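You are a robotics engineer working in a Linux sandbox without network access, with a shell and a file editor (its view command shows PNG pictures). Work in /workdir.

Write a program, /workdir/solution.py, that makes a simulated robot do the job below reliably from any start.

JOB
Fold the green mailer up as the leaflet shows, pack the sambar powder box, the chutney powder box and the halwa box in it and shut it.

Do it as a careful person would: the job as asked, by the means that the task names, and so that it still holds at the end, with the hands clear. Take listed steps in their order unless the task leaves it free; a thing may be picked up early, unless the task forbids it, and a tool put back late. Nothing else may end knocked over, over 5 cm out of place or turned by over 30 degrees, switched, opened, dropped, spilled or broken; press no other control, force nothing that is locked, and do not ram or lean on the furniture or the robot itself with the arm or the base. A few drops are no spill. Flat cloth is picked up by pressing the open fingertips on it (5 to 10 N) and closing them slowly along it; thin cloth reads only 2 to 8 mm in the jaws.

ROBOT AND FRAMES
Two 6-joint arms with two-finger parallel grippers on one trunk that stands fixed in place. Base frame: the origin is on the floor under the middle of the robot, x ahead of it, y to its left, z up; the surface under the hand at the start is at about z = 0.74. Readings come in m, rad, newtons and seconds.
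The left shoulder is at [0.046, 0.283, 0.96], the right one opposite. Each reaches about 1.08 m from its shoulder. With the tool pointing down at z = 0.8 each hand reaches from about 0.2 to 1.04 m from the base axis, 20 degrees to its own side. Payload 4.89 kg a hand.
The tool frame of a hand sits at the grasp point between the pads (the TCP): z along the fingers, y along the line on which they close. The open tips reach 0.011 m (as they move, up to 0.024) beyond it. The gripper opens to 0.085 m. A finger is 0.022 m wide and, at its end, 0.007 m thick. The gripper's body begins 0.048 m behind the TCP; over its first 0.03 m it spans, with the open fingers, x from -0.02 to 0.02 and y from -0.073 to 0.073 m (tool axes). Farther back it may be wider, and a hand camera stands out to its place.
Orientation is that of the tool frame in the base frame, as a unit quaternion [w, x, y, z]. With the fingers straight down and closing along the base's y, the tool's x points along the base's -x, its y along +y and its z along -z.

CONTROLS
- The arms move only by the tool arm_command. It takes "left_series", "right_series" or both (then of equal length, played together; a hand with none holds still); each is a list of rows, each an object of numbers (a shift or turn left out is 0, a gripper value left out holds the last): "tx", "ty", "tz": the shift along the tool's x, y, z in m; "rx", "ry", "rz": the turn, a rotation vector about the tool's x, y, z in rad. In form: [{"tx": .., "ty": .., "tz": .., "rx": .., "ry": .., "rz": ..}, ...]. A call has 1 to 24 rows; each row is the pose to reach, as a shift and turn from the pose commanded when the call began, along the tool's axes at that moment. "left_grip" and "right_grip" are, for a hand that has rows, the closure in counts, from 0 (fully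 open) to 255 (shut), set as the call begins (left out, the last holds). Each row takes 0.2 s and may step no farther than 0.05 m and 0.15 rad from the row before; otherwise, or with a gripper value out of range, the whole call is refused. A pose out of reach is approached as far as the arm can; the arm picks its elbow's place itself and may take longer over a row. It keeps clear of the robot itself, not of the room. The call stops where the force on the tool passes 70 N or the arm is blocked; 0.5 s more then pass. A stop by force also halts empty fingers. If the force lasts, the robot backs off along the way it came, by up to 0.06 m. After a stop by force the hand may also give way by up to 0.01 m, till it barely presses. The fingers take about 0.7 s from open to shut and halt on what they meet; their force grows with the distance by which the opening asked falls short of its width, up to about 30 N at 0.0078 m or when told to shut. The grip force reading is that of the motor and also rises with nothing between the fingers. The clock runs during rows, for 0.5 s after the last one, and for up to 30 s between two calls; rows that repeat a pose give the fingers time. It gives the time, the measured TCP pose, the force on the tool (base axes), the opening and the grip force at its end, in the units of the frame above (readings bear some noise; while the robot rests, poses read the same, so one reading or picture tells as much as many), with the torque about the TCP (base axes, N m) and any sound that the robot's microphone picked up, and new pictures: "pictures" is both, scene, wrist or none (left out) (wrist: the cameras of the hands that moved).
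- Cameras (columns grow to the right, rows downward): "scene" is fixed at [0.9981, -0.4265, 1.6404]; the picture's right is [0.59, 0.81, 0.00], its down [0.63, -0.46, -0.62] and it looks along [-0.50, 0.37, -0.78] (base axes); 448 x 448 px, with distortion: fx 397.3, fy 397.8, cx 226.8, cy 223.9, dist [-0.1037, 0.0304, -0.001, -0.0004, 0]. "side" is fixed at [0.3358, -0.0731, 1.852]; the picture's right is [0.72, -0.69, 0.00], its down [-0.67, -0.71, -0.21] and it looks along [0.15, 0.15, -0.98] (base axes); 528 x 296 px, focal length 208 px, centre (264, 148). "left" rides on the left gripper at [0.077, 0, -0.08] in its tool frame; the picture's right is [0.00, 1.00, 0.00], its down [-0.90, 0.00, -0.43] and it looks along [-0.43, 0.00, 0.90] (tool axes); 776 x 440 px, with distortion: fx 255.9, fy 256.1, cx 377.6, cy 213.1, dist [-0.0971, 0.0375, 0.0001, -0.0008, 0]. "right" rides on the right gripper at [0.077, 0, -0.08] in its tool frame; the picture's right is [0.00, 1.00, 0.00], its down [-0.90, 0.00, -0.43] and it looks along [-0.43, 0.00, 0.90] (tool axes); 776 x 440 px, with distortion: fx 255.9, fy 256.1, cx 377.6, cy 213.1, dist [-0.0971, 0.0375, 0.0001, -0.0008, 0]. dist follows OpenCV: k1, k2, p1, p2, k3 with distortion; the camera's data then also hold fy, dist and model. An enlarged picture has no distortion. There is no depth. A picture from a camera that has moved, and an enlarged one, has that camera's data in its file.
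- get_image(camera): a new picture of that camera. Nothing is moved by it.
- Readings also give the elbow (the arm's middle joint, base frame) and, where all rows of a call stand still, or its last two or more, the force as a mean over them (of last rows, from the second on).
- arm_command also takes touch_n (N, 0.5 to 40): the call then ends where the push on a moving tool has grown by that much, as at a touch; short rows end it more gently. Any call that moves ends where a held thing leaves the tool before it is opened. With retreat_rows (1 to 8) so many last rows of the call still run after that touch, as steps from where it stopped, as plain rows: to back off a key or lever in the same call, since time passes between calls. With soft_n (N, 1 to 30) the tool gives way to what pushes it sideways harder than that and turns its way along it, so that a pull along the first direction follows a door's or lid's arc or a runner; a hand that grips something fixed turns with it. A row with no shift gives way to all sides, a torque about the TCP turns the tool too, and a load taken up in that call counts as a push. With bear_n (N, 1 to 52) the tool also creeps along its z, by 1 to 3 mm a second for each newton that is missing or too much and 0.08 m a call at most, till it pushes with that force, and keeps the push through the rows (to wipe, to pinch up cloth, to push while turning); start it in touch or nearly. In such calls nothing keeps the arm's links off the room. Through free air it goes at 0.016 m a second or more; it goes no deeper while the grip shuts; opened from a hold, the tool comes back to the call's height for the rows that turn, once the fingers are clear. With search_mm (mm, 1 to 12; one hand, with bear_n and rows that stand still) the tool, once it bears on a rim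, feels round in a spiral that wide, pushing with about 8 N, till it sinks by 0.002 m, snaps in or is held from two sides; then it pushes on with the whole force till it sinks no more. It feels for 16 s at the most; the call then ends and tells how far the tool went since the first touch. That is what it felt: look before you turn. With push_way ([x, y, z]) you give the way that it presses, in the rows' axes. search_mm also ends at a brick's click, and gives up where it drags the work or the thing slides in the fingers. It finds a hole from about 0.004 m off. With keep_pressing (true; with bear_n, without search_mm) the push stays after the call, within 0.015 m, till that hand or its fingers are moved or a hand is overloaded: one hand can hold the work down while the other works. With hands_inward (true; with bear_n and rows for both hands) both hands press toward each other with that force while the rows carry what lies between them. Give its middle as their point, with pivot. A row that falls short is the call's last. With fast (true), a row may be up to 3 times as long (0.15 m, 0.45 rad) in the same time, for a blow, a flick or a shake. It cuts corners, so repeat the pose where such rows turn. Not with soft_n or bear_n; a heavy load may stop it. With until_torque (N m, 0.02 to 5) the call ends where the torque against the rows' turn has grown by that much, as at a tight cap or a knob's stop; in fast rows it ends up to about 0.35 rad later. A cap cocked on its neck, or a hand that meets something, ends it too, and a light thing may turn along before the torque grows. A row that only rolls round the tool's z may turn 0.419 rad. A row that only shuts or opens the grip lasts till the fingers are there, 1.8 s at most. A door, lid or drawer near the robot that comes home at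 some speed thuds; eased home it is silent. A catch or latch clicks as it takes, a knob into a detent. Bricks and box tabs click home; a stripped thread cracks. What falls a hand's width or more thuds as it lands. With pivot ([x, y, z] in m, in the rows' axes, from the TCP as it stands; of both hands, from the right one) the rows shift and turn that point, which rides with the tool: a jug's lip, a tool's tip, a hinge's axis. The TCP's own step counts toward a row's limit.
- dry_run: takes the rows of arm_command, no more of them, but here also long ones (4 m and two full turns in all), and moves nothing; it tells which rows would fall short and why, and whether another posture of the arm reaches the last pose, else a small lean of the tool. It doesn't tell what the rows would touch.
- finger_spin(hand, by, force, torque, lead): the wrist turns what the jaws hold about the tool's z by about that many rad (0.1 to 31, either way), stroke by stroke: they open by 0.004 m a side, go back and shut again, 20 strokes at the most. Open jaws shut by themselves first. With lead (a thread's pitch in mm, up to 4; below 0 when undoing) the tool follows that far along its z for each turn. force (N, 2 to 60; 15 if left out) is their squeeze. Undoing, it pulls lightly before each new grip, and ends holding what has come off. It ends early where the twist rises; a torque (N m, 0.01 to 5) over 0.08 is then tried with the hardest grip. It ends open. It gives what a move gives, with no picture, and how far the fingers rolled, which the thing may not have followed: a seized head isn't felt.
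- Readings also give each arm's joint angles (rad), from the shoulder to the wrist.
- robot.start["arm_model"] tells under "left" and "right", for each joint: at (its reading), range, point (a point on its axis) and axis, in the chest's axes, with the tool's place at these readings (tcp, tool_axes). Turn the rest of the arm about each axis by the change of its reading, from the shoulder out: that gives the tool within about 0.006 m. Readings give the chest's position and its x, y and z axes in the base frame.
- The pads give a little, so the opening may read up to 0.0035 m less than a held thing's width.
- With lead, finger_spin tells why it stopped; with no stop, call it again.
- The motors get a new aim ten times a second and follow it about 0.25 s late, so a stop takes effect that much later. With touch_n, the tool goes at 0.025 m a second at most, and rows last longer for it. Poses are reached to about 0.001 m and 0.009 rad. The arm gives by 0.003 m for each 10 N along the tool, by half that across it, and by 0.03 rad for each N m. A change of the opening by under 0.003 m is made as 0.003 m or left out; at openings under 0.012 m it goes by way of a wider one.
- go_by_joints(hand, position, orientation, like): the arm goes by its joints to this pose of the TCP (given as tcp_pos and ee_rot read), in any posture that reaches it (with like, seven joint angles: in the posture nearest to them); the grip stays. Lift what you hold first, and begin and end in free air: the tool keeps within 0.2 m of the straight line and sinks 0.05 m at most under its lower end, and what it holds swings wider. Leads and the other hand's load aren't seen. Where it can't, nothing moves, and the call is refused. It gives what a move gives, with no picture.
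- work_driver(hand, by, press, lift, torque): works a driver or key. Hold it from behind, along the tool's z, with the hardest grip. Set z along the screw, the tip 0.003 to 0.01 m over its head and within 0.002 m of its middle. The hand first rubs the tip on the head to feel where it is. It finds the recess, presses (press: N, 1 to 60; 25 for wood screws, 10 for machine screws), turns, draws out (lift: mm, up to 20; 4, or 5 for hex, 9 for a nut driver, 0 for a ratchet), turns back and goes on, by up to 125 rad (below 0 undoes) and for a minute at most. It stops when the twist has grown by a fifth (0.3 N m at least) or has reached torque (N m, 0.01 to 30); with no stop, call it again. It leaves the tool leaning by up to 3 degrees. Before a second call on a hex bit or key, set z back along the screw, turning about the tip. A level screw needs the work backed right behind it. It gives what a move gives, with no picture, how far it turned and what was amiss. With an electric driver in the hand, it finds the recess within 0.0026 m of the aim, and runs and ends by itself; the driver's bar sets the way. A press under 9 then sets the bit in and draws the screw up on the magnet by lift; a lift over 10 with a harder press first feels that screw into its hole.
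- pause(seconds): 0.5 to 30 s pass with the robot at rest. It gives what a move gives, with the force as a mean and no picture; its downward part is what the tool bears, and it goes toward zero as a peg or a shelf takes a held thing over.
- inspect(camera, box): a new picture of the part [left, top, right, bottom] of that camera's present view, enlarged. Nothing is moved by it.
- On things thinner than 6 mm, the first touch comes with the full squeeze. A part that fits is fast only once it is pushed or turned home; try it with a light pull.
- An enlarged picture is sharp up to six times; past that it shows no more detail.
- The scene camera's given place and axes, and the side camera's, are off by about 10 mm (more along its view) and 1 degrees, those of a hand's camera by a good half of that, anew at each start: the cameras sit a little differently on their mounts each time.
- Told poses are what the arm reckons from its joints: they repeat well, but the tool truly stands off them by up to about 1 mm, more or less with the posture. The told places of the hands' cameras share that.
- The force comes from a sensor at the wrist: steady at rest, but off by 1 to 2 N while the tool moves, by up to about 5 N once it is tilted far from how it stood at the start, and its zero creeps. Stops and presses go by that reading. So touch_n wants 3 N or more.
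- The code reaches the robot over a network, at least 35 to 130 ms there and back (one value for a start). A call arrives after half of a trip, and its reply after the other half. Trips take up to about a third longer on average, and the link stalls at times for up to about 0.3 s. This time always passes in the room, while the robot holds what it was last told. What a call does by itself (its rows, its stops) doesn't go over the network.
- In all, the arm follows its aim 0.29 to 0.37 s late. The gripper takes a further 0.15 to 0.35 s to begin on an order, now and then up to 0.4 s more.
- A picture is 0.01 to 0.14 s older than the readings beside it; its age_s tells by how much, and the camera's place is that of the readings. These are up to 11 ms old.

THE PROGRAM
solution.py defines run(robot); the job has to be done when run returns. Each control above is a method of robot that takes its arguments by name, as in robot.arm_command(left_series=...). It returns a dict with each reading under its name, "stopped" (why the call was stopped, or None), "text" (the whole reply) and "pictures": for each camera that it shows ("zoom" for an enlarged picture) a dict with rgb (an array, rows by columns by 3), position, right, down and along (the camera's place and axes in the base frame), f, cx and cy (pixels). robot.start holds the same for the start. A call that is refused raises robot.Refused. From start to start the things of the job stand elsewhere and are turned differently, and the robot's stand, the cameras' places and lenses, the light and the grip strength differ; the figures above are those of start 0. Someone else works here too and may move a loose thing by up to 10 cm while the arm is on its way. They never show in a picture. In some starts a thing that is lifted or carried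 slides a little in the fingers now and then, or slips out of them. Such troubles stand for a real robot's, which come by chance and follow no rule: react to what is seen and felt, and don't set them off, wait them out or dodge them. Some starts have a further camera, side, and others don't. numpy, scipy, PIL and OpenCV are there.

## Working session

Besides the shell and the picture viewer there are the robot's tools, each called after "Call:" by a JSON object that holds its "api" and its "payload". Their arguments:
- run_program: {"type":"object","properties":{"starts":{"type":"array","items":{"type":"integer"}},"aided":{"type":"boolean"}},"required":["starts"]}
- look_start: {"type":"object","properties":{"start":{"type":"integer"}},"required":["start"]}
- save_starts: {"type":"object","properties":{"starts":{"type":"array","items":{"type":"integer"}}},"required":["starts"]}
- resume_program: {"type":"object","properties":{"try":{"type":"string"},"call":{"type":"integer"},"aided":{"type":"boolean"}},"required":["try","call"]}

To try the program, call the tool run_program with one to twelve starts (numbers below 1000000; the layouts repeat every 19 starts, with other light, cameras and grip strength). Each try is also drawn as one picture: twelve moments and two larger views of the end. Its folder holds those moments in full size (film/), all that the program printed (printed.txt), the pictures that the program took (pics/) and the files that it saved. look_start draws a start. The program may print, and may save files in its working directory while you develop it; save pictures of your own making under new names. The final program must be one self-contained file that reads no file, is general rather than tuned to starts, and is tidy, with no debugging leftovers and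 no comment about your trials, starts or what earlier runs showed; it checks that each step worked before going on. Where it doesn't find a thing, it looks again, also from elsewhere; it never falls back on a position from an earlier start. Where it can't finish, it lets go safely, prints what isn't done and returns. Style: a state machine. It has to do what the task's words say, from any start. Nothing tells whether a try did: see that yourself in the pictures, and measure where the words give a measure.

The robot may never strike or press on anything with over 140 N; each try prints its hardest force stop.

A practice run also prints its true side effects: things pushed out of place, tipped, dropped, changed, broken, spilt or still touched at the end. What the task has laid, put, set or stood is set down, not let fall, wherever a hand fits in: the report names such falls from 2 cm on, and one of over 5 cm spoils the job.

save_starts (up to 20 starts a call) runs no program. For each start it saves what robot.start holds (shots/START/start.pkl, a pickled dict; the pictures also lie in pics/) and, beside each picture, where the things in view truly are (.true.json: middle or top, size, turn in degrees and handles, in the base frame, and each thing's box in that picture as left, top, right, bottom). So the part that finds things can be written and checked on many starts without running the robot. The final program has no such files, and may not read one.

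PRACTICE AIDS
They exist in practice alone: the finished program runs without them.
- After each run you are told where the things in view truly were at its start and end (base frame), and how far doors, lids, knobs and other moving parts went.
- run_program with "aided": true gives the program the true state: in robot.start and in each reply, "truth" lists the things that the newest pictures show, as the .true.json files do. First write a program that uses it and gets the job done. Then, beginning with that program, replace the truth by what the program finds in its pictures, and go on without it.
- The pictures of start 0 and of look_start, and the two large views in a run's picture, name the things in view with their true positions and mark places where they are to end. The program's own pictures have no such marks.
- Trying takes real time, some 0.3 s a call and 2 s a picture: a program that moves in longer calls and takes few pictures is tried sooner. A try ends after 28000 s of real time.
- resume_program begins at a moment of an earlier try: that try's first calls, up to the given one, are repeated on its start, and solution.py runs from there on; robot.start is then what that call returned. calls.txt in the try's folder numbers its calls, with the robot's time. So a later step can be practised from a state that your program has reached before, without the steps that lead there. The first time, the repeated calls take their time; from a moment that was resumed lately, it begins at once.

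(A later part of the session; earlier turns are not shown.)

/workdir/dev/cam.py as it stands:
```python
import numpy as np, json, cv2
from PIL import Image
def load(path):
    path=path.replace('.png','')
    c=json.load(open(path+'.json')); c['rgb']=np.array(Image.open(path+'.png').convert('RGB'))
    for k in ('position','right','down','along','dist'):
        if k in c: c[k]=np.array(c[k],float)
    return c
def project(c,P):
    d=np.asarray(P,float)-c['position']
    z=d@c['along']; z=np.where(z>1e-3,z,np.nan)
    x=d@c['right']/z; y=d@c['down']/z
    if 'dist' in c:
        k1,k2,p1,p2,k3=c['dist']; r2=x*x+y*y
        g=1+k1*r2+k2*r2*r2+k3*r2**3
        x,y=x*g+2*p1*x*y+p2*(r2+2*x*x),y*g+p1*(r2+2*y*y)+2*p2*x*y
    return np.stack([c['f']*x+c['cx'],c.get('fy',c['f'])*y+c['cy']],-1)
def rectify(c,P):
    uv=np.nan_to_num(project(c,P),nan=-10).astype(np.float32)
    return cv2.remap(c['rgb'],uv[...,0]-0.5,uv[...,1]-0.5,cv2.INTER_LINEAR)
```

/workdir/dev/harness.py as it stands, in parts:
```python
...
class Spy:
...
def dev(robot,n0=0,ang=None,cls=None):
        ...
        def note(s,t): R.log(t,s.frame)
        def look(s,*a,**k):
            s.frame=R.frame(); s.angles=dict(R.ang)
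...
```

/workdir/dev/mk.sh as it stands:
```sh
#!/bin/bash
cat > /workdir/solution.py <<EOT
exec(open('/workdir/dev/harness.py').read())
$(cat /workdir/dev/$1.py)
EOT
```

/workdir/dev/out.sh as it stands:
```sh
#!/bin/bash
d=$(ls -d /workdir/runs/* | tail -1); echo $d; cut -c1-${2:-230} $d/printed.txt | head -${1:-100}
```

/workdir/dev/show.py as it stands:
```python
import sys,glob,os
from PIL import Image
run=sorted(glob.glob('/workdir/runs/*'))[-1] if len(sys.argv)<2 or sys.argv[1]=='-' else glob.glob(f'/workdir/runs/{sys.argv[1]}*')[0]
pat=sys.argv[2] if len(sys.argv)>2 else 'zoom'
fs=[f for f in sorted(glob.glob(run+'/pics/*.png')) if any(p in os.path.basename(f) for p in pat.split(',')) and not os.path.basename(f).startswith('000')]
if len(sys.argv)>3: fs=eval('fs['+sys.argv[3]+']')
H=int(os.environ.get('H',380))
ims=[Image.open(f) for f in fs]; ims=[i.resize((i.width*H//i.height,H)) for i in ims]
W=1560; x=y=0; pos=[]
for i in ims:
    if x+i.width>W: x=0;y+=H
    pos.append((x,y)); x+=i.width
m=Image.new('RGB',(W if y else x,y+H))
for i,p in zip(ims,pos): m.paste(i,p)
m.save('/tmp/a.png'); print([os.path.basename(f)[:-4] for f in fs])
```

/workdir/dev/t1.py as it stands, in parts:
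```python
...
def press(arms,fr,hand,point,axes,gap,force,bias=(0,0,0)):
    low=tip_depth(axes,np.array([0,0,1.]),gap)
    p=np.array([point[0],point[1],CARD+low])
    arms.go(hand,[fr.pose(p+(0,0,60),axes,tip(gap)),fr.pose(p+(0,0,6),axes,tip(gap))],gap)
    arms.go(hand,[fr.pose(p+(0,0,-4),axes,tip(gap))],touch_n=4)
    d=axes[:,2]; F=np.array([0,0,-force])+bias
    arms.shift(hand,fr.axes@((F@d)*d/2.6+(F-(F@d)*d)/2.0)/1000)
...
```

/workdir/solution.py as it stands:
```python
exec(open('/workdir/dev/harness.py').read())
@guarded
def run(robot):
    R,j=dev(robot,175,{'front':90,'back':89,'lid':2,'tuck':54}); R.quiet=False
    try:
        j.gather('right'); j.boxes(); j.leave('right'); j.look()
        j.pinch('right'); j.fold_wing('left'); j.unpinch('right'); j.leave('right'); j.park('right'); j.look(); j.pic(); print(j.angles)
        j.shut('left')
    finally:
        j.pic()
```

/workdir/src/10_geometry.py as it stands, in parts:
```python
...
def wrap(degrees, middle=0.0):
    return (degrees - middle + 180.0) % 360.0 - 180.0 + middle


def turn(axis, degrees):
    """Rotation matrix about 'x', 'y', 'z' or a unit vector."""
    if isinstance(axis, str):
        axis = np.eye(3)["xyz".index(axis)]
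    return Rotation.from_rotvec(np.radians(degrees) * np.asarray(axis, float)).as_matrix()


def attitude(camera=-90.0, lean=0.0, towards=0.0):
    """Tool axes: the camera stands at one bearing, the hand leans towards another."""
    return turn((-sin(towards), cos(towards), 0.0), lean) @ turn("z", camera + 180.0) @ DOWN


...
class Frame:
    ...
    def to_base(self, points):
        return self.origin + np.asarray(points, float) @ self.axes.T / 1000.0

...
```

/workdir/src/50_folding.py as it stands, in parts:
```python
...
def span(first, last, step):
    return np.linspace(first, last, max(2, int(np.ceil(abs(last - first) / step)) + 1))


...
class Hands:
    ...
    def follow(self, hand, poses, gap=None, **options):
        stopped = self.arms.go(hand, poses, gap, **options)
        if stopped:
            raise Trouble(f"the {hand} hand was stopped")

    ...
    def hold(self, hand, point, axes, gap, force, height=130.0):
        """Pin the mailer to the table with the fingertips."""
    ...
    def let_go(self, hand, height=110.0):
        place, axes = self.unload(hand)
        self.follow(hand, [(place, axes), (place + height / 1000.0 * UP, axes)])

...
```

Call:
{"api": "resume_program", "payload": {"try": "runs/035_start9", "call": 175, "aided": true}}

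```text
start 9: the program ran to its end; ended at 510 s after 38 calls; force stops 0; side effects: none; picture: runs/036_start9/film.png
truly, at the start (base frame, m): green mailer middle [0.572, 0.027, 0.741], turned -99.0 degrees; sambar powder box middle [0.634, 0.425, 0.75], turned 13.0 degrees; green mailer inside top [0.576, 0.027, 0.743], turned -99.0 degrees; chutney powder box middle [0.406, 0.319, 0.75], turned -33.0 degrees; halwa box middle [0.499, -0.309, 0.75], turned -58.0 degrees; green mailer right outer wall middle [0.55, -0.111, 0.741], turned to -0.0 degrees (shut 90.0, open 0.0); green mailer left inner wall middle [0.605, 0.234, 0.741], turned to 0.0 degrees (shut 90.0, open 0.0); green mailer right wall top middle [0.545, -0.145, 0.741], turned to 0.0 degrees (shut 90.0, open 0.0); green mailer right inner wall middle [0.539, -0.179, 0.741], turned to 0.0 degrees (shut 90.0, open 0.0); green mailer right front ear middle [0.462, -0.089, 0.741], turned to -0.0 degrees (shut 90.0, open 0.0); green mailer right back ear middle [0.641, -0.117, 0.741], turned to 0.0 degrees (shut 90.0, open 0.0); green mailer left wall top middle [0.6, 0.2, 0.741], turned to 0.0 degrees (shut 90.0, open 0.0); green mailer front wall middle [0.482, 0.042, 0.741], turned to 0.0 degrees (shut 90.0, open 0.0); green mailer back wall middle [0.663, 0.013, 0.741], turned to -0.0 degrees (shut 90.0, open 0.0); green mailer left outer wall middle [0.594, 0.165, 0.741], turned to -0.0 degrees (shut 90.0, open 0.0); green mailer left front ear middle [0.503, 0.172, 0.741], turned to -0.0 degrees (shut 90.0, open 0.0)
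truly, at the end (base frame, m): green mailer middle [0.468, 0.002, 0.741], turned -90.0 degrees; sambar powder box middle [0.469, 0.06, 0.753], turned 3.0 degrees; green mailer inside top [0.472, 0.002, 0.743], turned -90.0 degrees; chutney powder box middle [0.471, -0.059, 0.753], turned 0.0 degrees; halwa box middle [0.472, 0.004, 0.753], turned 1.0 degrees; green mailer lid middle [0.468, 0.002, 0.806], turned to 87.3 degrees (shut 90.0, open 0.0); green mailer tuck flap middle [0.41, 0.002, 0.779], turned to 92.2 degrees (shut 90.0, open 0.0); green mailer front wall middle [0.407, 0.002, 0.773], turned to 89.2 degrees (shut 90.0, open 0.0); green mailer left wall top middle [0.468, 0.108, 0.805], turned to 83.9 degrees (shut 90.0, open 0.0); green mailer right wall top middle [0.469, -0.103, 0.805], turned to 78.3 degrees (shut 90.0, open 0.0); green mailer left lid wing middle [0.467, 0.097, 0.783], turned to 95.8 degrees (shut 90.0, open 0.0); green mailer right lid wing middle [0.468, -0.093, 0.783], turned to 93.7 degrees (shut 90.0, open 0.0); green mailer left front ear middle [0.434, 0.107, 0.772], turned to 89.5 degrees (shut 90.0, open 0.0); green mailer right inner wall middle [0.469, -0.099, 0.775], turned to 100.9 degrees (shut 90.0, open 0.0); green mailer left inner wall middle [0.468, 0.104, 0.774], turned to 95.4 degrees (shut 90.0, open 0.0); green mailer back wall middle [0.528, 0.003, 0.773], turned to 91.2 degrees (shut 90.0, open 0.0)
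truly, parts that move: green mailer right outer wall turns from 90 (shut) to 0 (open) degrees: -0 at the start, -0 to 89.7 on the way, 89.7 at the end; green mailer left inner wall turns from 90 (shut) to 0 (open) degrees: 0 at the start, 0 to 95.5 on the way, 95.4 at the end; green mailer right wall top turns from 90 (shut) to 0 (open) degrees: 0 at the start, 0 to 79 on the way, 78.3 at the end; green mailer right inner wall turns from 90 (shut) to 0 (open) degrees: 0 at the start, 0 to 100.9 on the way, 100.9 at the end; green mailer right front ear turns from 90 (shut) to 0 (open) degrees: -0 at the start, -0 to -0 on the way, -0 at the end; green mailer right back ear turns from 90 (shut) to 0 (open) degrees: 0 at the start, 0 to 0 on the way, 0 at the end; green mailer left wall top turns from 90 (shut) to 0 (open) degrees: 0 at the start, 0 to 83.9 on the way, 83.9 at the end; green mailer front wall turns from 90 (shut) to 0 (open) degrees: 0 at the start, 0 to 90.2 on the way, 89.2 at the end
3   3.3  13. ] 2.3 0
    chutney [60.7  5.9 13. ] 0.3 0
    halwa [-2.3  6.6 13. ] 0.3 0
[188] pinched 2.8 | L[-1.1 -0.7 -0.7] R[-0.8 -0.5  0.6] | d[0.2 0.5] 0.3 t0 | back=89 front=90 lid=2 RW=94
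[191] wing over | L[-1.4 -0.2  0.4] R[-0.7  0.4  1.1] | d[1.  1.2] -0.6 t0 | front=90 LW=163 tuck=48
[192] wing free | L[-1.1  1.8  0. ] R[-0.1 -0.6  0.8] | d[-0.   0.5] -0.2 t0 | back=89 front=90 LW=96 lid=3 RW=94
{'front': 90.0, 'back': 89.3, 'lid': 2.6, 'tuck': 48.1, 'left wing': 95.9, 'left top': 83.9, 'right top': 78.4, 'right wing': 93.7, 'left outer': 89.6, 'right outer': 89.7, 'left front ear': 89.5, 'left inner': 95.4, 'right inner': 100.8}
[199] astride | L[3.7 1.6 2.4] R[-1.1 -0.3  0.4] | d[0.1 0.1] -0.1 t0 | back=89 front=90 LW=96 lid=3 RW=94 tuck=48
[200] lid 110 | L[0.9 0.9 2.2] R[-0.8 -0.4  0.2] | d[0.1 0.1] -0.1 t0 | back=91 front=90 LW=96 lid=17 RW=94 tuck=87
[201] lid 130 | L[-1.3 -1.5  2.7] R[-0.8 -0.3  0.5] | d[0.1 0.2] 0.0 t0 | back=91 front=90 LW=96 lid=37 RW=94 tuck=104
[202] lid 146 | L[-0.2 -0.7  0.7] R[-0.8 -0.3  0.3] | d[0.1 1.5] 0.2 t0 | back=91 front=90 LW=96 lid=53 RW=94 tuck=106
[203] lid 152 | L[-1.9 -2.5  0.4] R[-1.  -0.3  0.5] | d[0.  1.8] 0.4 t0 | back=91 front=90 LW=96 lid=59 RW=94 tuck=106
  !! call 204 stopped in row 3 (left hand): the held thing left the tool; the commanded pose is now the measured one
[205] lid 158 | L[-2.1  0.6  1.5] R[-0.8 -0.6  0.3] | d[0.2 2. ] 0.2 t0 | back=91 front=89 LW=96 lid=65 RW=94 tuck=104
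[206] slid | L[-2.5 -0.5 -1. ] R[-0.6 -0.5  0.3] | d[-0.3 -4.9] 0.4 t0 | back=91 front=89 LW=96 lid=65 RW=94 tuck=103
[207] lid 170 | L[-3.  -0.7  0.1] R[-0.6 -0.6  0.3] | d[ 0.  -4.9] 0.4 t0 | back=91 front=89 LW=96 lid=77 RW=94 tuck=100
  ~~ call 208 left hand out of reach, approached as far as the arm can: row 6 (row 6: the arm would meet the robot's body; short by 0.008 m and 0.052 rad)
  SHORT call 208 left 8 mm 3 deg [0.942, 0.806, 0.0, 2.236, 3.779, 2.32, -0.927]
[208] lid 183 | L[-4.7 -1.2  1.6] R[-0.5 -0.5  0.4] | d[ 0.1 -5. ] 0.2 t0 | back=91 front=89 LW=96 lid=87 RW=94 tuck=92
[209] dwelt | L[-4.6 -1.   1.2] R[-0.5 -0.3  0.3] | d[ 0.1 -5.2] 0.2 t0 | back=91 front=89 LW=96 lid=87 RW=94 tuck=92
  SHORT call 210 left 7 mm 3 deg [0.737, 0.312, 0.0, 2.142, 2.773, 1.848, -0.878]
[210] eased | L[-1.4 -0.9 -1.7] R[-0.7 -0.6  0.5] | d[ 0. -5.] 0.4 t0 | back=91 front=89 LW=96 lid=87 RW=94 tuck=92
[212] left | L[-2.6 -0.9 -1.4] R[-0.8 -0.3  0.1] | d[ 0. -5.] 0.4 t0 | back=91 front=89 LW=96 lid=87 RW=94 tuck=92
```

```bash
cd /workdir && dev/out.sh; H=600 python dev/show.py
```

```text
/workdir/runs/036_start9
[178] gather 20.5 | L[-1.2 -0.8 -0.8] R[-4.  -0.6  4.7] | d[-0.1 -0.1] 0.1 t0 | back=89 front=90 lid=3
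[182] gather 20.6 | L[-1.2 -0.7 -1. ] R[ 0.9 -0.5  6.1] | d[-1.1  2.5] 0.4 t0 | back=89 front=90 lid=3 RW=94
    sambar [-57.3   3.3  13. ] 2.3 0
    chutney [60.7  5.9 13. ] 0.3 0
    halwa [-2.3  6.6 13. ] 0.3 0
[188] pinched 2.8 | L[-1.1 -0.7 -0.7] R[-0.8 -0.5  0.6] | d[0.2 0.5] 0.3 t0 | back=89 front=90 lid=2 RW=94
[191] wing over | L[-1.4 -0.2  0.4] R[-0.7  0.4  1.1] | d[1.  1.2] -0.6 t0 | front=90 LW=163 tuck=48
[192] wing free | L[-1.1  1.8  0. ] R[-0.1 -0.6  0.8] | d[-0.   0.5] -0.2 t0 | back=89 front=90 LW=96 lid=3 RW=94
{'front': 90.0, 'back': 89.3, 'lid': 2.6, 'tuck': 48.1, 'left wing': 95.9, 'left top': 83.9, 'right top': 78.4, 'right wing': 93.7, 'left outer': 89.6, 'right outer': 89.7, 'left front ear': 89.5, 'left inner': 95.4, 'right inner'
[199] astride | L[3.7 1.6 2.4] R[-1.1 -0.3  0.4] | d[0.1 0.1] -0.1 t0 | back=89 front=90 LW=96 lid=3 RW=94 tuck=48
[200] lid 110 | L[0.9 0.9 2.2] R[-0.8 -0.4  0.2] | d[0.1 0.1] -0.1 t0 | back=91 front=90 LW=96 lid=17 RW=94 tuck=87
[201] lid 130 | L[-1.3 -1.5  2.7] R[-0.8 -0.3  0.5] | d[0.1 0.2] 0.0 t0 | back=91 front=90 LW=96 lid=37 RW=94 tuck=104
[202] lid 146 | L[-0.2 -0.7  0.7] R[-0.8 -0.3  0.3] | d[0.1 1.5] 0.2 t0 | back=91 front=90 LW=96 lid=53 RW=94 tuck=106
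[203] lid 152 | L[-1.9 -2.5  0.4] R[-1.  -0.3  0.5] | d[0.  1.8] 0.4 t0 | back=91 front=90 LW=96 lid=59 RW=94 tuck=106
  !! call 204 stopped in row 3 (left hand): the held thing left the tool; the commanded pose is now the measured one
[205] lid 158 | L[-2.1  0.6  1.5] R[-0.8 -0.6  0.3] | d[0.2 2. ] 0.2 t0 | back=91 front=89 LW=96 lid=65 RW=94 tuck=104
[206] slid | L[-2.5 -0.5 -1. ] R[-0.6 -0.5  0.3] | d[-0.3 -4.9] 0.4 t0 | back=91 front=89 LW=96 lid=65 RW=94 tuck=103
[207] lid 170 | L[-3.  -0.7  0.1] R[-0.6 -0.6  0.3] | d[ 0.  -4.9] 0.4 t0 | back=91 front=89 LW=96 lid=77 RW=94 tuck=100
  ~~ call 208 left hand out of reach, approached as far as the arm can: row 6 (row 6: the arm would meet the robot's body; short by 0.008 m and 0.052 rad)
  SHORT call 208 left 8 mm 3 deg [0.942, 0.806, 0.0, 2.236, 3.779, 2.32, -0.927]
[208] lid 183 | L[-4.7 -1.2  1.6] R[-0.5 -0.5  0.4] | d[ 0.1 -5. ] 0.2 t0 | back=91 front=89 LW=96 lid=87 RW=94 tuck=92
[209] dwelt | L[-4.6 -1.   1.2] R[-0.5 -0.3  0.3] | d[ 0.1 -5.2] 0.2 t0 | back=91 front=89 LW=96 lid=87 RW=94 tuck=92
  SHORT call 210 left 7 mm 3 deg [0.737, 0.312, 0.0, 2.142, 2.773, 1.848, -0.878]
[210] eased | L[-1.4 -0.9 -1.7] R[-0.7 -0.6  0.5] | d[ 0. -5.] 0.4 t0 | back=91 front=89 LW=96 lid=87 RW=94 tuck=92
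[212] left | L[-2.6 -0.9 -1.4] R[-0.8 -0.3  0.1] | d[ 0. -5.] 0.4 t0 | back=91 front=89 LW=96 lid=87 RW=94 tuck=92
['245_zoom', '262_zoom']
```

View /tmp/a.png

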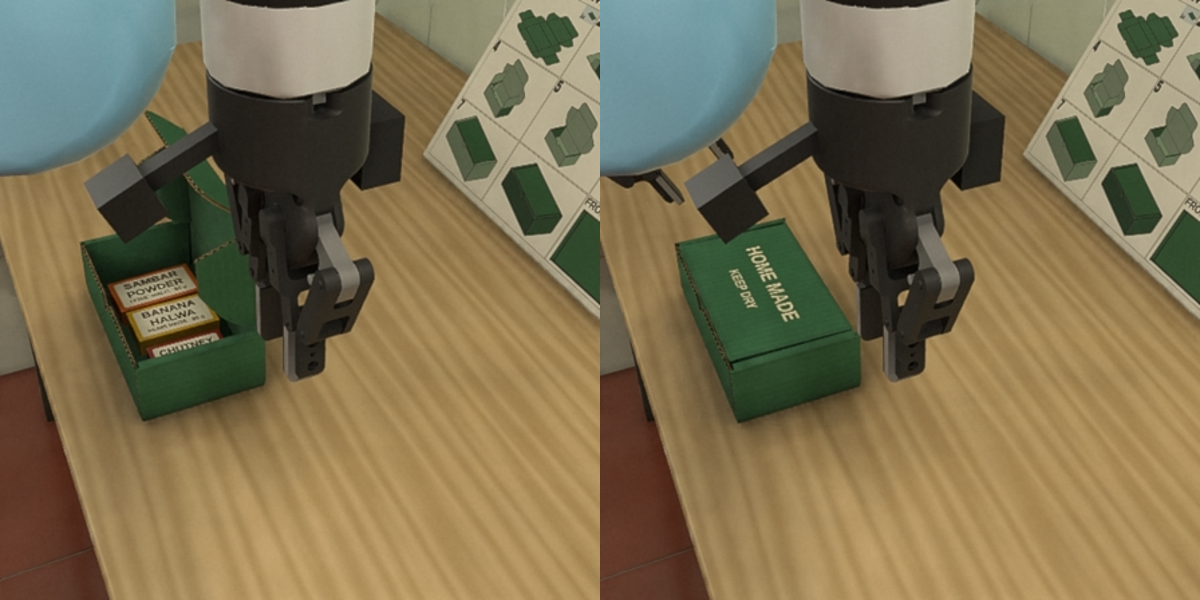

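```bash
cd /workdir
python - <<'E'
import json,glob
for s in range(19):
    T={}
    for f in glob.glob(f'shots/{s}/pics/*.true.json'):
        for t in json.load(open(f))['things']: T[t['name']]=t
    o=f'{s:2d} '
    for n,t in T.items():
        if n.startswith('green mailer ') or n.startswith('goal'): continue
        o+=f"| {n[:7]} {t['centre'][0]:.3f} {t['centre'][1]:.3f} {t.get('yaw',0):.0f} "
    print(o)
print(json.dumps([t for n,t in T.items() if not n.startswith('green mailer ')])[:1500])
E
ls shots/0 shots/0/pics
```

```text
 0 | green m 0.574 -0.160 -21 | sambar  0.437 0.342 17 | chutney 0.565 0.180 4 | halwa b 0.445 -0.350 136 
 1 | green m 0.420 -0.126 -93 | sambar  0.406 0.243 -102 | chutney 0.568 0.171 -31 | halwa b 0.538 -0.467 -25 
 2 | green m 0.497 -0.027 -2 | sambar  0.336 0.333 -56 | chutney 0.631 0.344 -142 | halwa b 0.428 -0.350 19 
 3 | green m 0.471 0.149 165 | sambar  0.472 0.345 138 | chutney 0.641 0.326 -23 | halwa b 0.325 -0.226 158 
 4 | green m 0.522 0.135 -136 | sambar  0.401 0.419 109 | chutney 0.700 0.496 -141 | halwa b 0.462 -0.200 127 
 5 | green m 0.387 0.007 -92 | sambar  0.532 0.440 75 | chutney 0.540 0.324 85 | halwa b 0.378 -0.364 -172 
 6 | green m 0.487 0.069 -173 | sambar  0.415 0.257 151 | chutney 0.417 0.399 -63 | halwa b 0.337 -0.437 161 | leaflet 0.830 -0.115 -91 
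 7 | green m 0.570 0.054 -108 | sambar  0.447 0.299 -63 | chutney 0.634 0.394 40 | halwa b 0.412 -0.334 24 
 8 | green m 0.615 0.050 -132 | sambar  0.493 0.304 -60 | chutney 0.643 0.317 -70 | halwa b 0.654 -0.411 40 
 9 | green m 0.572 0.027 -99 | sambar  0.634 0.425 13 | chutney 0.406 0.319 -33 | halwa b 0.499 -0.309 -58 
10 | green m 0.492 0.144 -88 | sambar  0.459 0.501 -159 | chutney 0.816 0.436 -60 | halwa b 0.510 -0.128 -172 
11 | green m 0.469 -0.035 -119 | sambar  0.523 0.263 -150 | chutney 0.542 0.384 -135 | halwa b 0.469 -0.320 118 
12 | green m 0.638 0.081 64 | sambar  0.443 0.381 -127 | chutney 0.589 0.394 -47 | halwa b 0.593 -0.393 -55 
13 | green m 0.546 -0.017 33 | sambar  0.590 0.386 -8 | chutney 0.553 0.526 19 | halwa b 0.576 -0.349 -179 
14 | green m 0.414 -0.079 -83 | sambar  0.382 0.271 118 | chutney 0.630 0.188 42 | halwa b 0.382 -0.380 -105 
15 | green m 0.486 0.089 -71 | sambar  0.585 0.365 172 | chutney 0.383 0.418 94 | halwa b 0.582 -0.239 -10 
16 | green m 0.530 -0.145 -121 | sambar  0.437 0.364 -3 | chutney 0.763 0.124 -99 | halwa b 0.561 -0.398 87 
17 | green m 0.593 -0.047 123 | sambar  0.659 0.188 -135 | chutney 0.606 0.363 -152 | halwa b 0.372 -0.308 4 
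18 | green m 0.619 -0.131 87 | sambar  0.484 0.258 -33 | chutney 0.691 0.187 -113 | halwa b 0.441 -0.497 173 
[{"name": "green mailer", "centre": [0.619, -0.131, 0.741], "size": [0.216, 0.121, 0.003], "yaw": 87.0, "tilt": 0, "foot_top_z": [0.74, 0.743], "box": [43, 145, 218, 229]}, {"name": "sambar powder box", "centre": [0.484, 0.258, 0.75], "size": [0.09, 0.052, 0.02], "yaw": -33.0, "tilt": 0, "foot_top_z": [0.74, 0.76], "box": [359, 35, 439, 130]}, {"name": "chutney powder box", "centre": [0.691, 0.187, 0.75], "size": [0.075, 0.05, 0.02], "yaw": -113.0, "tilt": 0, "foot_top_z": [0.74, 0.76], "box": [319, 211, 376, 258]}, {"name": "halwa box", "centre": [0.441, -0.497, 0.75], "size": [0.085, 0.05, 0.02], "yaw": 173.0, "tilt": 0, "foot_top_z": [0.74, 0.76], "box": [-675, -67, -500, 25]}]
shots/0:
pics
start.pkl

shots/0/pics:
000_left.json
000_left.png
000_left.true.json
000_right.json
000_right.png
000_right.true.json
000_scene.json
000_scene.png
000_scene.true.json
000_side.json
000_side.png
000_side.true.json
```

```bash
cd /workdir && cat > /tmp/mos.py <<'E'
import sys; sys.path.insert(0,'dev')
from cam import *
import os
xs=np.arange(1.15,0.1,-0.004); ys=np.arange(0.75,-0.75,-0.004)
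X,Y=np.meshgrid(xs,ys,indexing='ij'); P=np.stack([X,Y,0*X+0.74],-1)
tiles=[]
for s in range(19):
    out=np.zeros(X.shape+(3,),np.uint8)
    for n in ('left','right','scene','side'):
        p=f'shots/{s}/pics/000_{n}'
        if not os.path.exists(p+'.png'): continue
        c=load(p); r=rectify(c,P)
        d=P-c['position']; ok=(r.sum(-1)>0)&((d@c['along'])/np.linalg.norm(d,axis=-1)>0.42)
        if n in('left','right'): ok&=(Y>0)==(n=='left')
        else: ok&=out.sum(-1)==0
        out[ok]=r[ok]
    for x in (0.2,0.4,0.6,0.8,1.0):
        i=int((1.15-x)/0.004); out[i,::6]=(255,0,255)
    cv2.putText(out,str(s),(4,20),0,0.7,(255,255,0),2)
    tiles.append(out)
tiles.append(0*tiles[0])
Image.fromarray(np.vstack([np.hstack(tiles[i:i+4]) for i in range(0,20,4)])).save('/tmp/a.png')
E
python /tmp/mos.py
```

```text
(no output)
```

View /tmp/a.png

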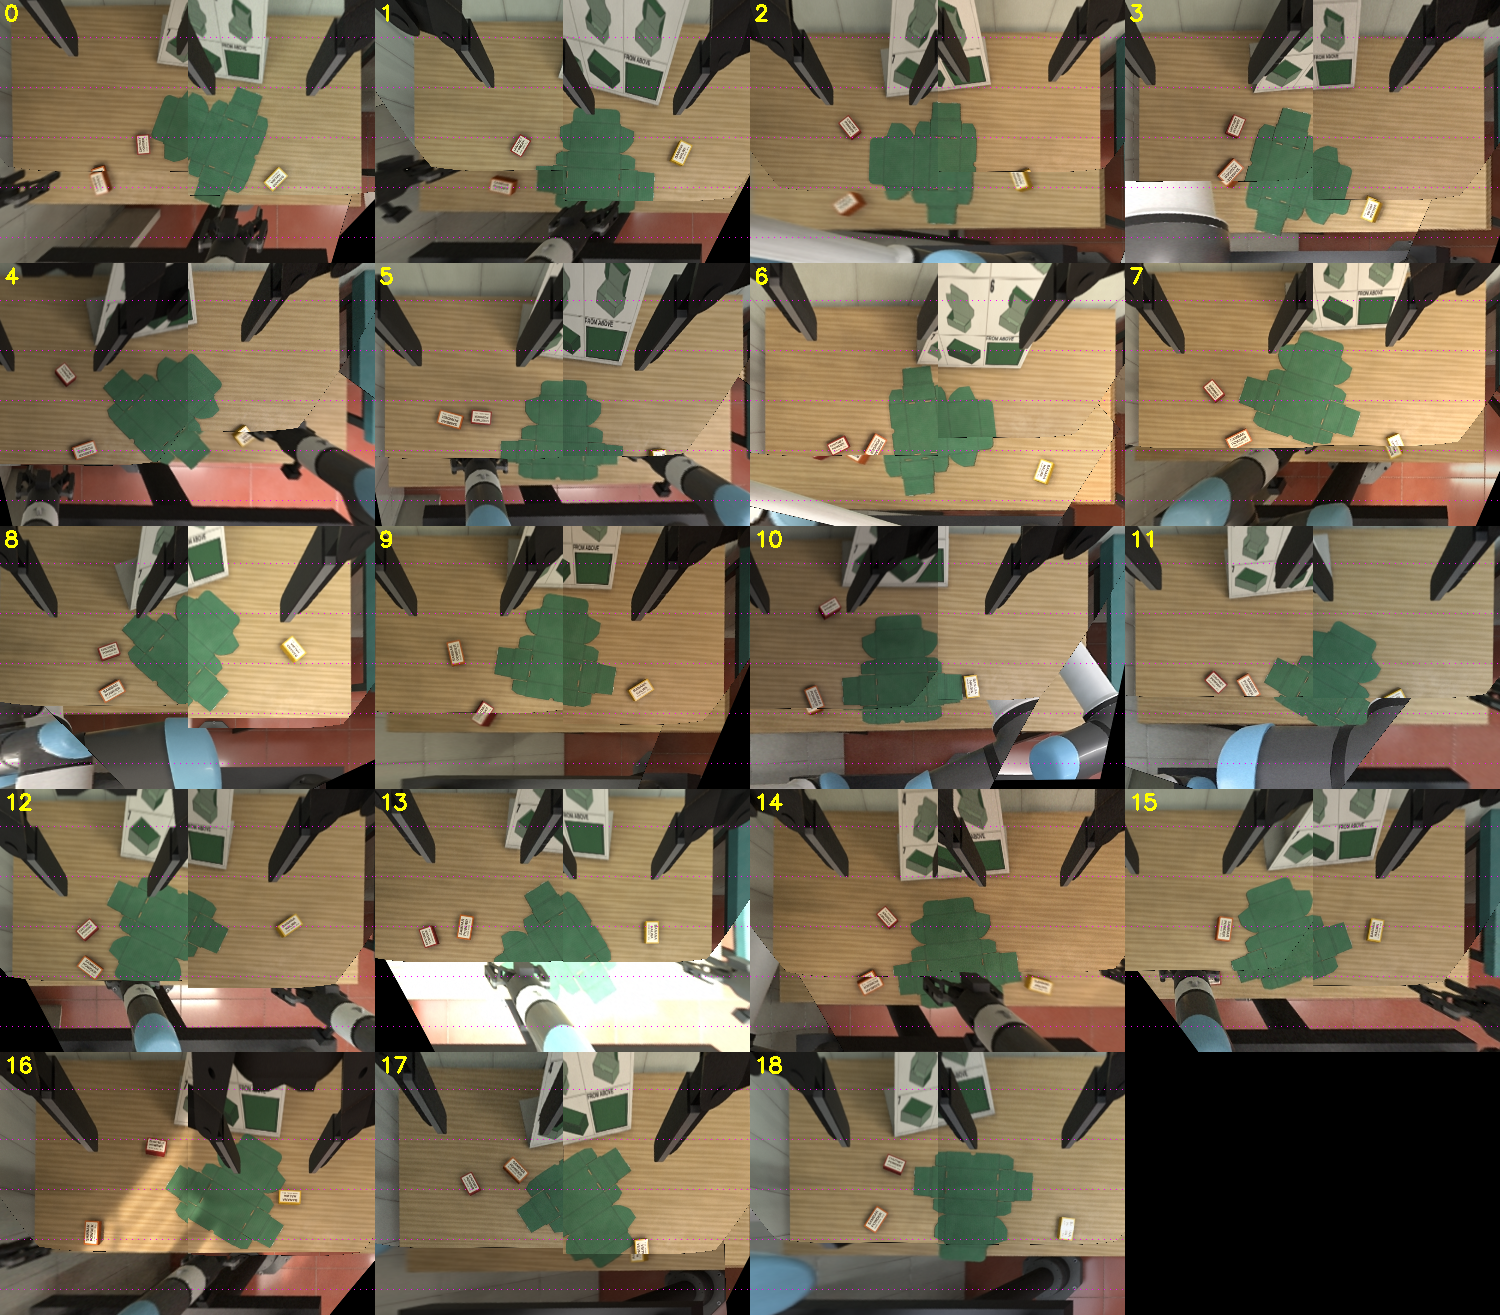

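```bash
cd /workdir && rm -f solution.py && cat > dev/t3.py <<'E'
@guarded
def run(robot):
    R,j=dev(robot); R.quiet=True
    for name,pt,cam in (('base',(0,0),0),('back wall',(0,92),0),('along y',(0,60),90),('side',(100,92),0),('top strip',(175,0),0)):
        j.look(); f=j.frame
        best=min((cam,cam+180),key=lambda c:abs(wrap(c+f.yaw-180+20)))
        axes=attitude(best); p=np.array([*pt,CARD])
        j.hold('right',p,axes,OPEN,20.0)
        place,ax=j.arms.aim['right']; c=f.to_base((0,50,0))
        j.follow('right',[(c+turn('z',a)@(place-c),turn('z',a)@ax) for a in span(0,30,5)])
        j.note(name+' turned 30')
        j.follow('right',[(c+turn('z',a)@(place-c),turn('z',a)@ax) for a in span(30,0,5)])
        j.note('back')
        j.let_go('right')
E
dev/mk.sh t3
```

```text
(no output)
```

Call:
{"api": "run_program", "payload": {"starts": [13], "aided": true}}

```text
start 13: the program ran to its end; ended at 66 s after 40 calls; force stops 0; side effects: none; picture: runs/037_start13/film.png
truly, at the start (base frame, m): green mailer middle [0.546, -0.017, 0.741], turned 33.0 degrees; sambar powder box middle [0.59, 0.386, 0.75], turned -8.0 degrees; green mailer inside top [0.544, -0.013, 0.743], turned 33.0 degrees; chutney powder box middle [0.553, 0.526, 0.75], turned 19.0 degrees; halwa box middle [0.576, -0.349, 0.75], turned -179.0 degrees; green mailer front wall middle [0.596, -0.094, 0.741], turned to 0.0 degrees (shut 90.0, open 0.0); green mailer left front ear middle [0.484, -0.164, 0.741], turned to -0.0 degrees (shut 90.0, open 0.0); green mailer right front ear middle [0.706, -0.022, 0.741], turned to -0.0 degrees (shut 90.0, open 0.0); green mailer right lid wing middle [0.549, 0.203, 0.741], turned to 0.0 degrees (shut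 90.0, open 0.0); green mailer left outer wall middle [0.428, -0.092, 0.741], turned to -0.0 degrees (shut 90.0, open 0.0); green mailer right back ear middle [0.608, 0.131, 0.741], turned to 0.0 degrees (shut 90.0, open 0.0); green mailer left wall top middle [0.399, -0.111, 0.741], turned to -0.0 degrees (shut 90.0, open 0.0); green mailer right outer wall middle [0.664, 0.059, 0.741], turned to -0.0 degrees (shut 90.0, open 0.0); green mailer left inner wall middle [0.37, -0.129, 0.741], turned to -0.0 degrees (shut 90.0, open 0.0); green mailer right inner wall middle [0.722, 0.096, 0.741], turned to 0.0 degrees (shut 90.0, open 0.0); green mailer right wall top middle [0.693, 0.077, 0.741], turned to 0.0 degrees (shut 90.0, open 0.0)
truly, at the end (base frame, m): green mailer middle [0.55, -0.002, 0.742], turned 26.0 degrees; sambar powder box middle [0.59, 0.386, 0.75], turned -8.0 degrees; green mailer inside top [0.548, 0.002, 0.743], turned 26.0 degrees; chutney powder box middle [0.553, 0.526, 0.75], turned 19.0 degrees; halwa box middle [0.576, -0.349, 0.75], turned -179.0 degrees; green mailer right wall top middle [0.707, 0.075, 0.742], turned to 0.1 degrees (shut 90.0, open 0.0); green mailer right outer wall middle [0.676, 0.06, 0.742], turned to -0.0 degrees (shut 90.0, open 0.0); green mailer right inner wall middle [0.738, 0.09, 0.742], turned to -0.1 degrees (shut 90.0, open 0.0); green mailer right back ear middle [0.629, 0.138, 0.742], turned to 0.2 degrees (shut 90.0, open 0.0); green mailer right front ear middle [0.708, -0.026, 0.742], turned to 0.1 degrees (shut 90.0, open 0.0); green mailer right lid wing middle [0.578, 0.216, 0.742], turned to 0.2 degrees (shut 90.0, open 0.0); green mailer back wall middle [0.51, 0.081, 0.742], turned to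 -0.0 degrees (shut 90.0, open 0.0); green mailer front wall middle [0.59, -0.084, 0.742], turned to 0.1 degrees (shut 90.0, open 0.0); green mailer lid middle [0.47, 0.163, 0.742], turned to -0.0 degrees (shut 90.0, open 0.0); leaflet middle [0.979, 0.019, 0.873], turned -95.0 degrees; green mailer tuck flap middle [0.432, 0.241, 0.742], turned to 0.4 degrees (shut 90.0, open 0.0)
truly, parts that move: green mailer front wall turns from 90 (shut) to 0 (open) degrees: 0 at the start, 0 to 0.1 on the way, 0.1 at the end; green mailer left front ear turns from 90 (shut) to 0 (open) degrees: -0 at the start, -0 to -0 on the way, 0 at the end; green mailer right front ear turns from 90 (shut) to 0 (open) degrees: -0 at the start, -0 to 0.1 on the way, 0.1 at the end; green mailer right lid wing turns from 90 (shut) to 0 (open) degrees: 0 at the start, 0 to 0.2 on the way, 0.2 at the end; green mailer left outer wall turns from 90 (shut) to 0 (open) degrees: -0 at the start, -0 to 0.2 on the way, 0 at the end; green mailer right back ear turns from 90 (shut) to 0 (open) degrees: 0 at the start, 0 to 0.2 on the way, 0.2 at the end; green mailer left wall top turns from 90 (shut) to 0 (open) degrees: -0 at the start, -0 to -0 on the way, -0 at the end; green mailer right outer wall turns from 90 (shut) to 0 (open) degrees: -0 at the start, -0.1 to 0.1 on the way, -0 at the end
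[5] base turned 30 | L[0.3 0.1 0. ] R[-6.9 -0.6 16.3] | d[ 0.8 -0.1] 0.1 t0 | 
[6] back | L[ 0.1  0.3 -0.2] R[ 4.3  0.9 10. ] | d[-0.8 -0.6] -0.1 t0 | 
[13] back wall turned 30 | L[ 0.5 -0.1  0.5] R[ 3.9  1.5 12.4] | d[-0.3  0.1] 0.2 t0 | 
[14] back | L[ 0.2 -0.5  0.6] R[-5.  -1.7 10.8] | d[-0.2  0.2] 0.2 t0 | 
[21] along y turned 30 | L[0.7 0.3 0.2] R[ 3.4 -0.3 12.4] | d[-0.2  0.2] 0.0 t0 | 
[22] back | L[0.5 0.3 0.5] R[-1.7 -0.4 10.8] | d[-0.2  0.2] 0.0 t0 | 
[29] side turned 30 | L[ 0.7 -0.2  0.3] R[ 2.6 -6.1 14.7] | d[ 6.5 10.1] 11.4 t0 | 
[30] back | L[0.6 0.1 0.1] R[-4.7  4.7 17.3] | d[6.3 6.5] -1.9 t0 | 
[37] top strip turned 30 | L[0.4 0.5 0.6] R[-1.8 -6.5 14.9] | d[21.4 13.4] 15.9 t0 | 
[38] back | L[0.7 0.3 0.6] R[ 0.   6.3 16.9] | d[6.5 5.8] -4.8 t0 |
```

```bash
cd /workdir && cat > /tmp/bx.py <<'E'
import sys; sys.path.insert(0,'dev')
from cam import *
import os,glob
rows={n:[] for n in ('sambar','chutney','halwa')}
for s in range(19):
    for n,h in (('sambar','left'),('chutney','left'),('halwa','right')):
        c=load(f'shots/{s}/pics/000_{h}')
        T={t['name']:t for f in glob.glob(f'shots/{s}/pics/*.true.json') for t in json.load(open(f))['things']}
        t=[t for k,t in T.items() if k.startswith(n)][0]
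        a=np.radians(t['yaw']); u,v=np.meshgrid(np.arange(-65,65)/1000,np.arange(45,-45,-1)/1000)
        P=np.stack([t['centre'][0]+u*np.cos(a)-v*np.sin(a),t['centre'][1]+u*np.sin(a)+v*np.cos(a),0*u+0.76],-1)
        rows[n].append(rectify(c,P))
im=[]
for n in rows:
    r=rows[n]+[0*rows[n][0]]
    im+= [np.hstack(r[:10]),np.hstack(r[10:])]
Image.fromarray(np.vstack(im)).save('/tmp/a.png')
E
python /tmp/bx.py; cat shots/0/pics/000_left.json; ls runs/036_start9 runs/036_start9/pics | head -20
```

```text
{"position": [0.584, 0.2244, 1.1521], "right": [-0.001, 1.0, -0.0012], "down": [0.9021, 0.0014, 0.4316], "along": [0.4316, -0.0006, -0.9021], "f": 255.9, "cx": 377.6, "cy": 213.1, "fy": 256.1, "dist": [-0.0971, 0.0375, 0.0001, -0.0008, 0], "model": "radial", "age_s": 0.028}runs/036_start9:
calls.txt
film
film.png
pics
printed.txt
solution.py

runs/036_start9/pics:
245_zoom.json
245_zoom.png
262_zoom.json
262_zoom.png
```

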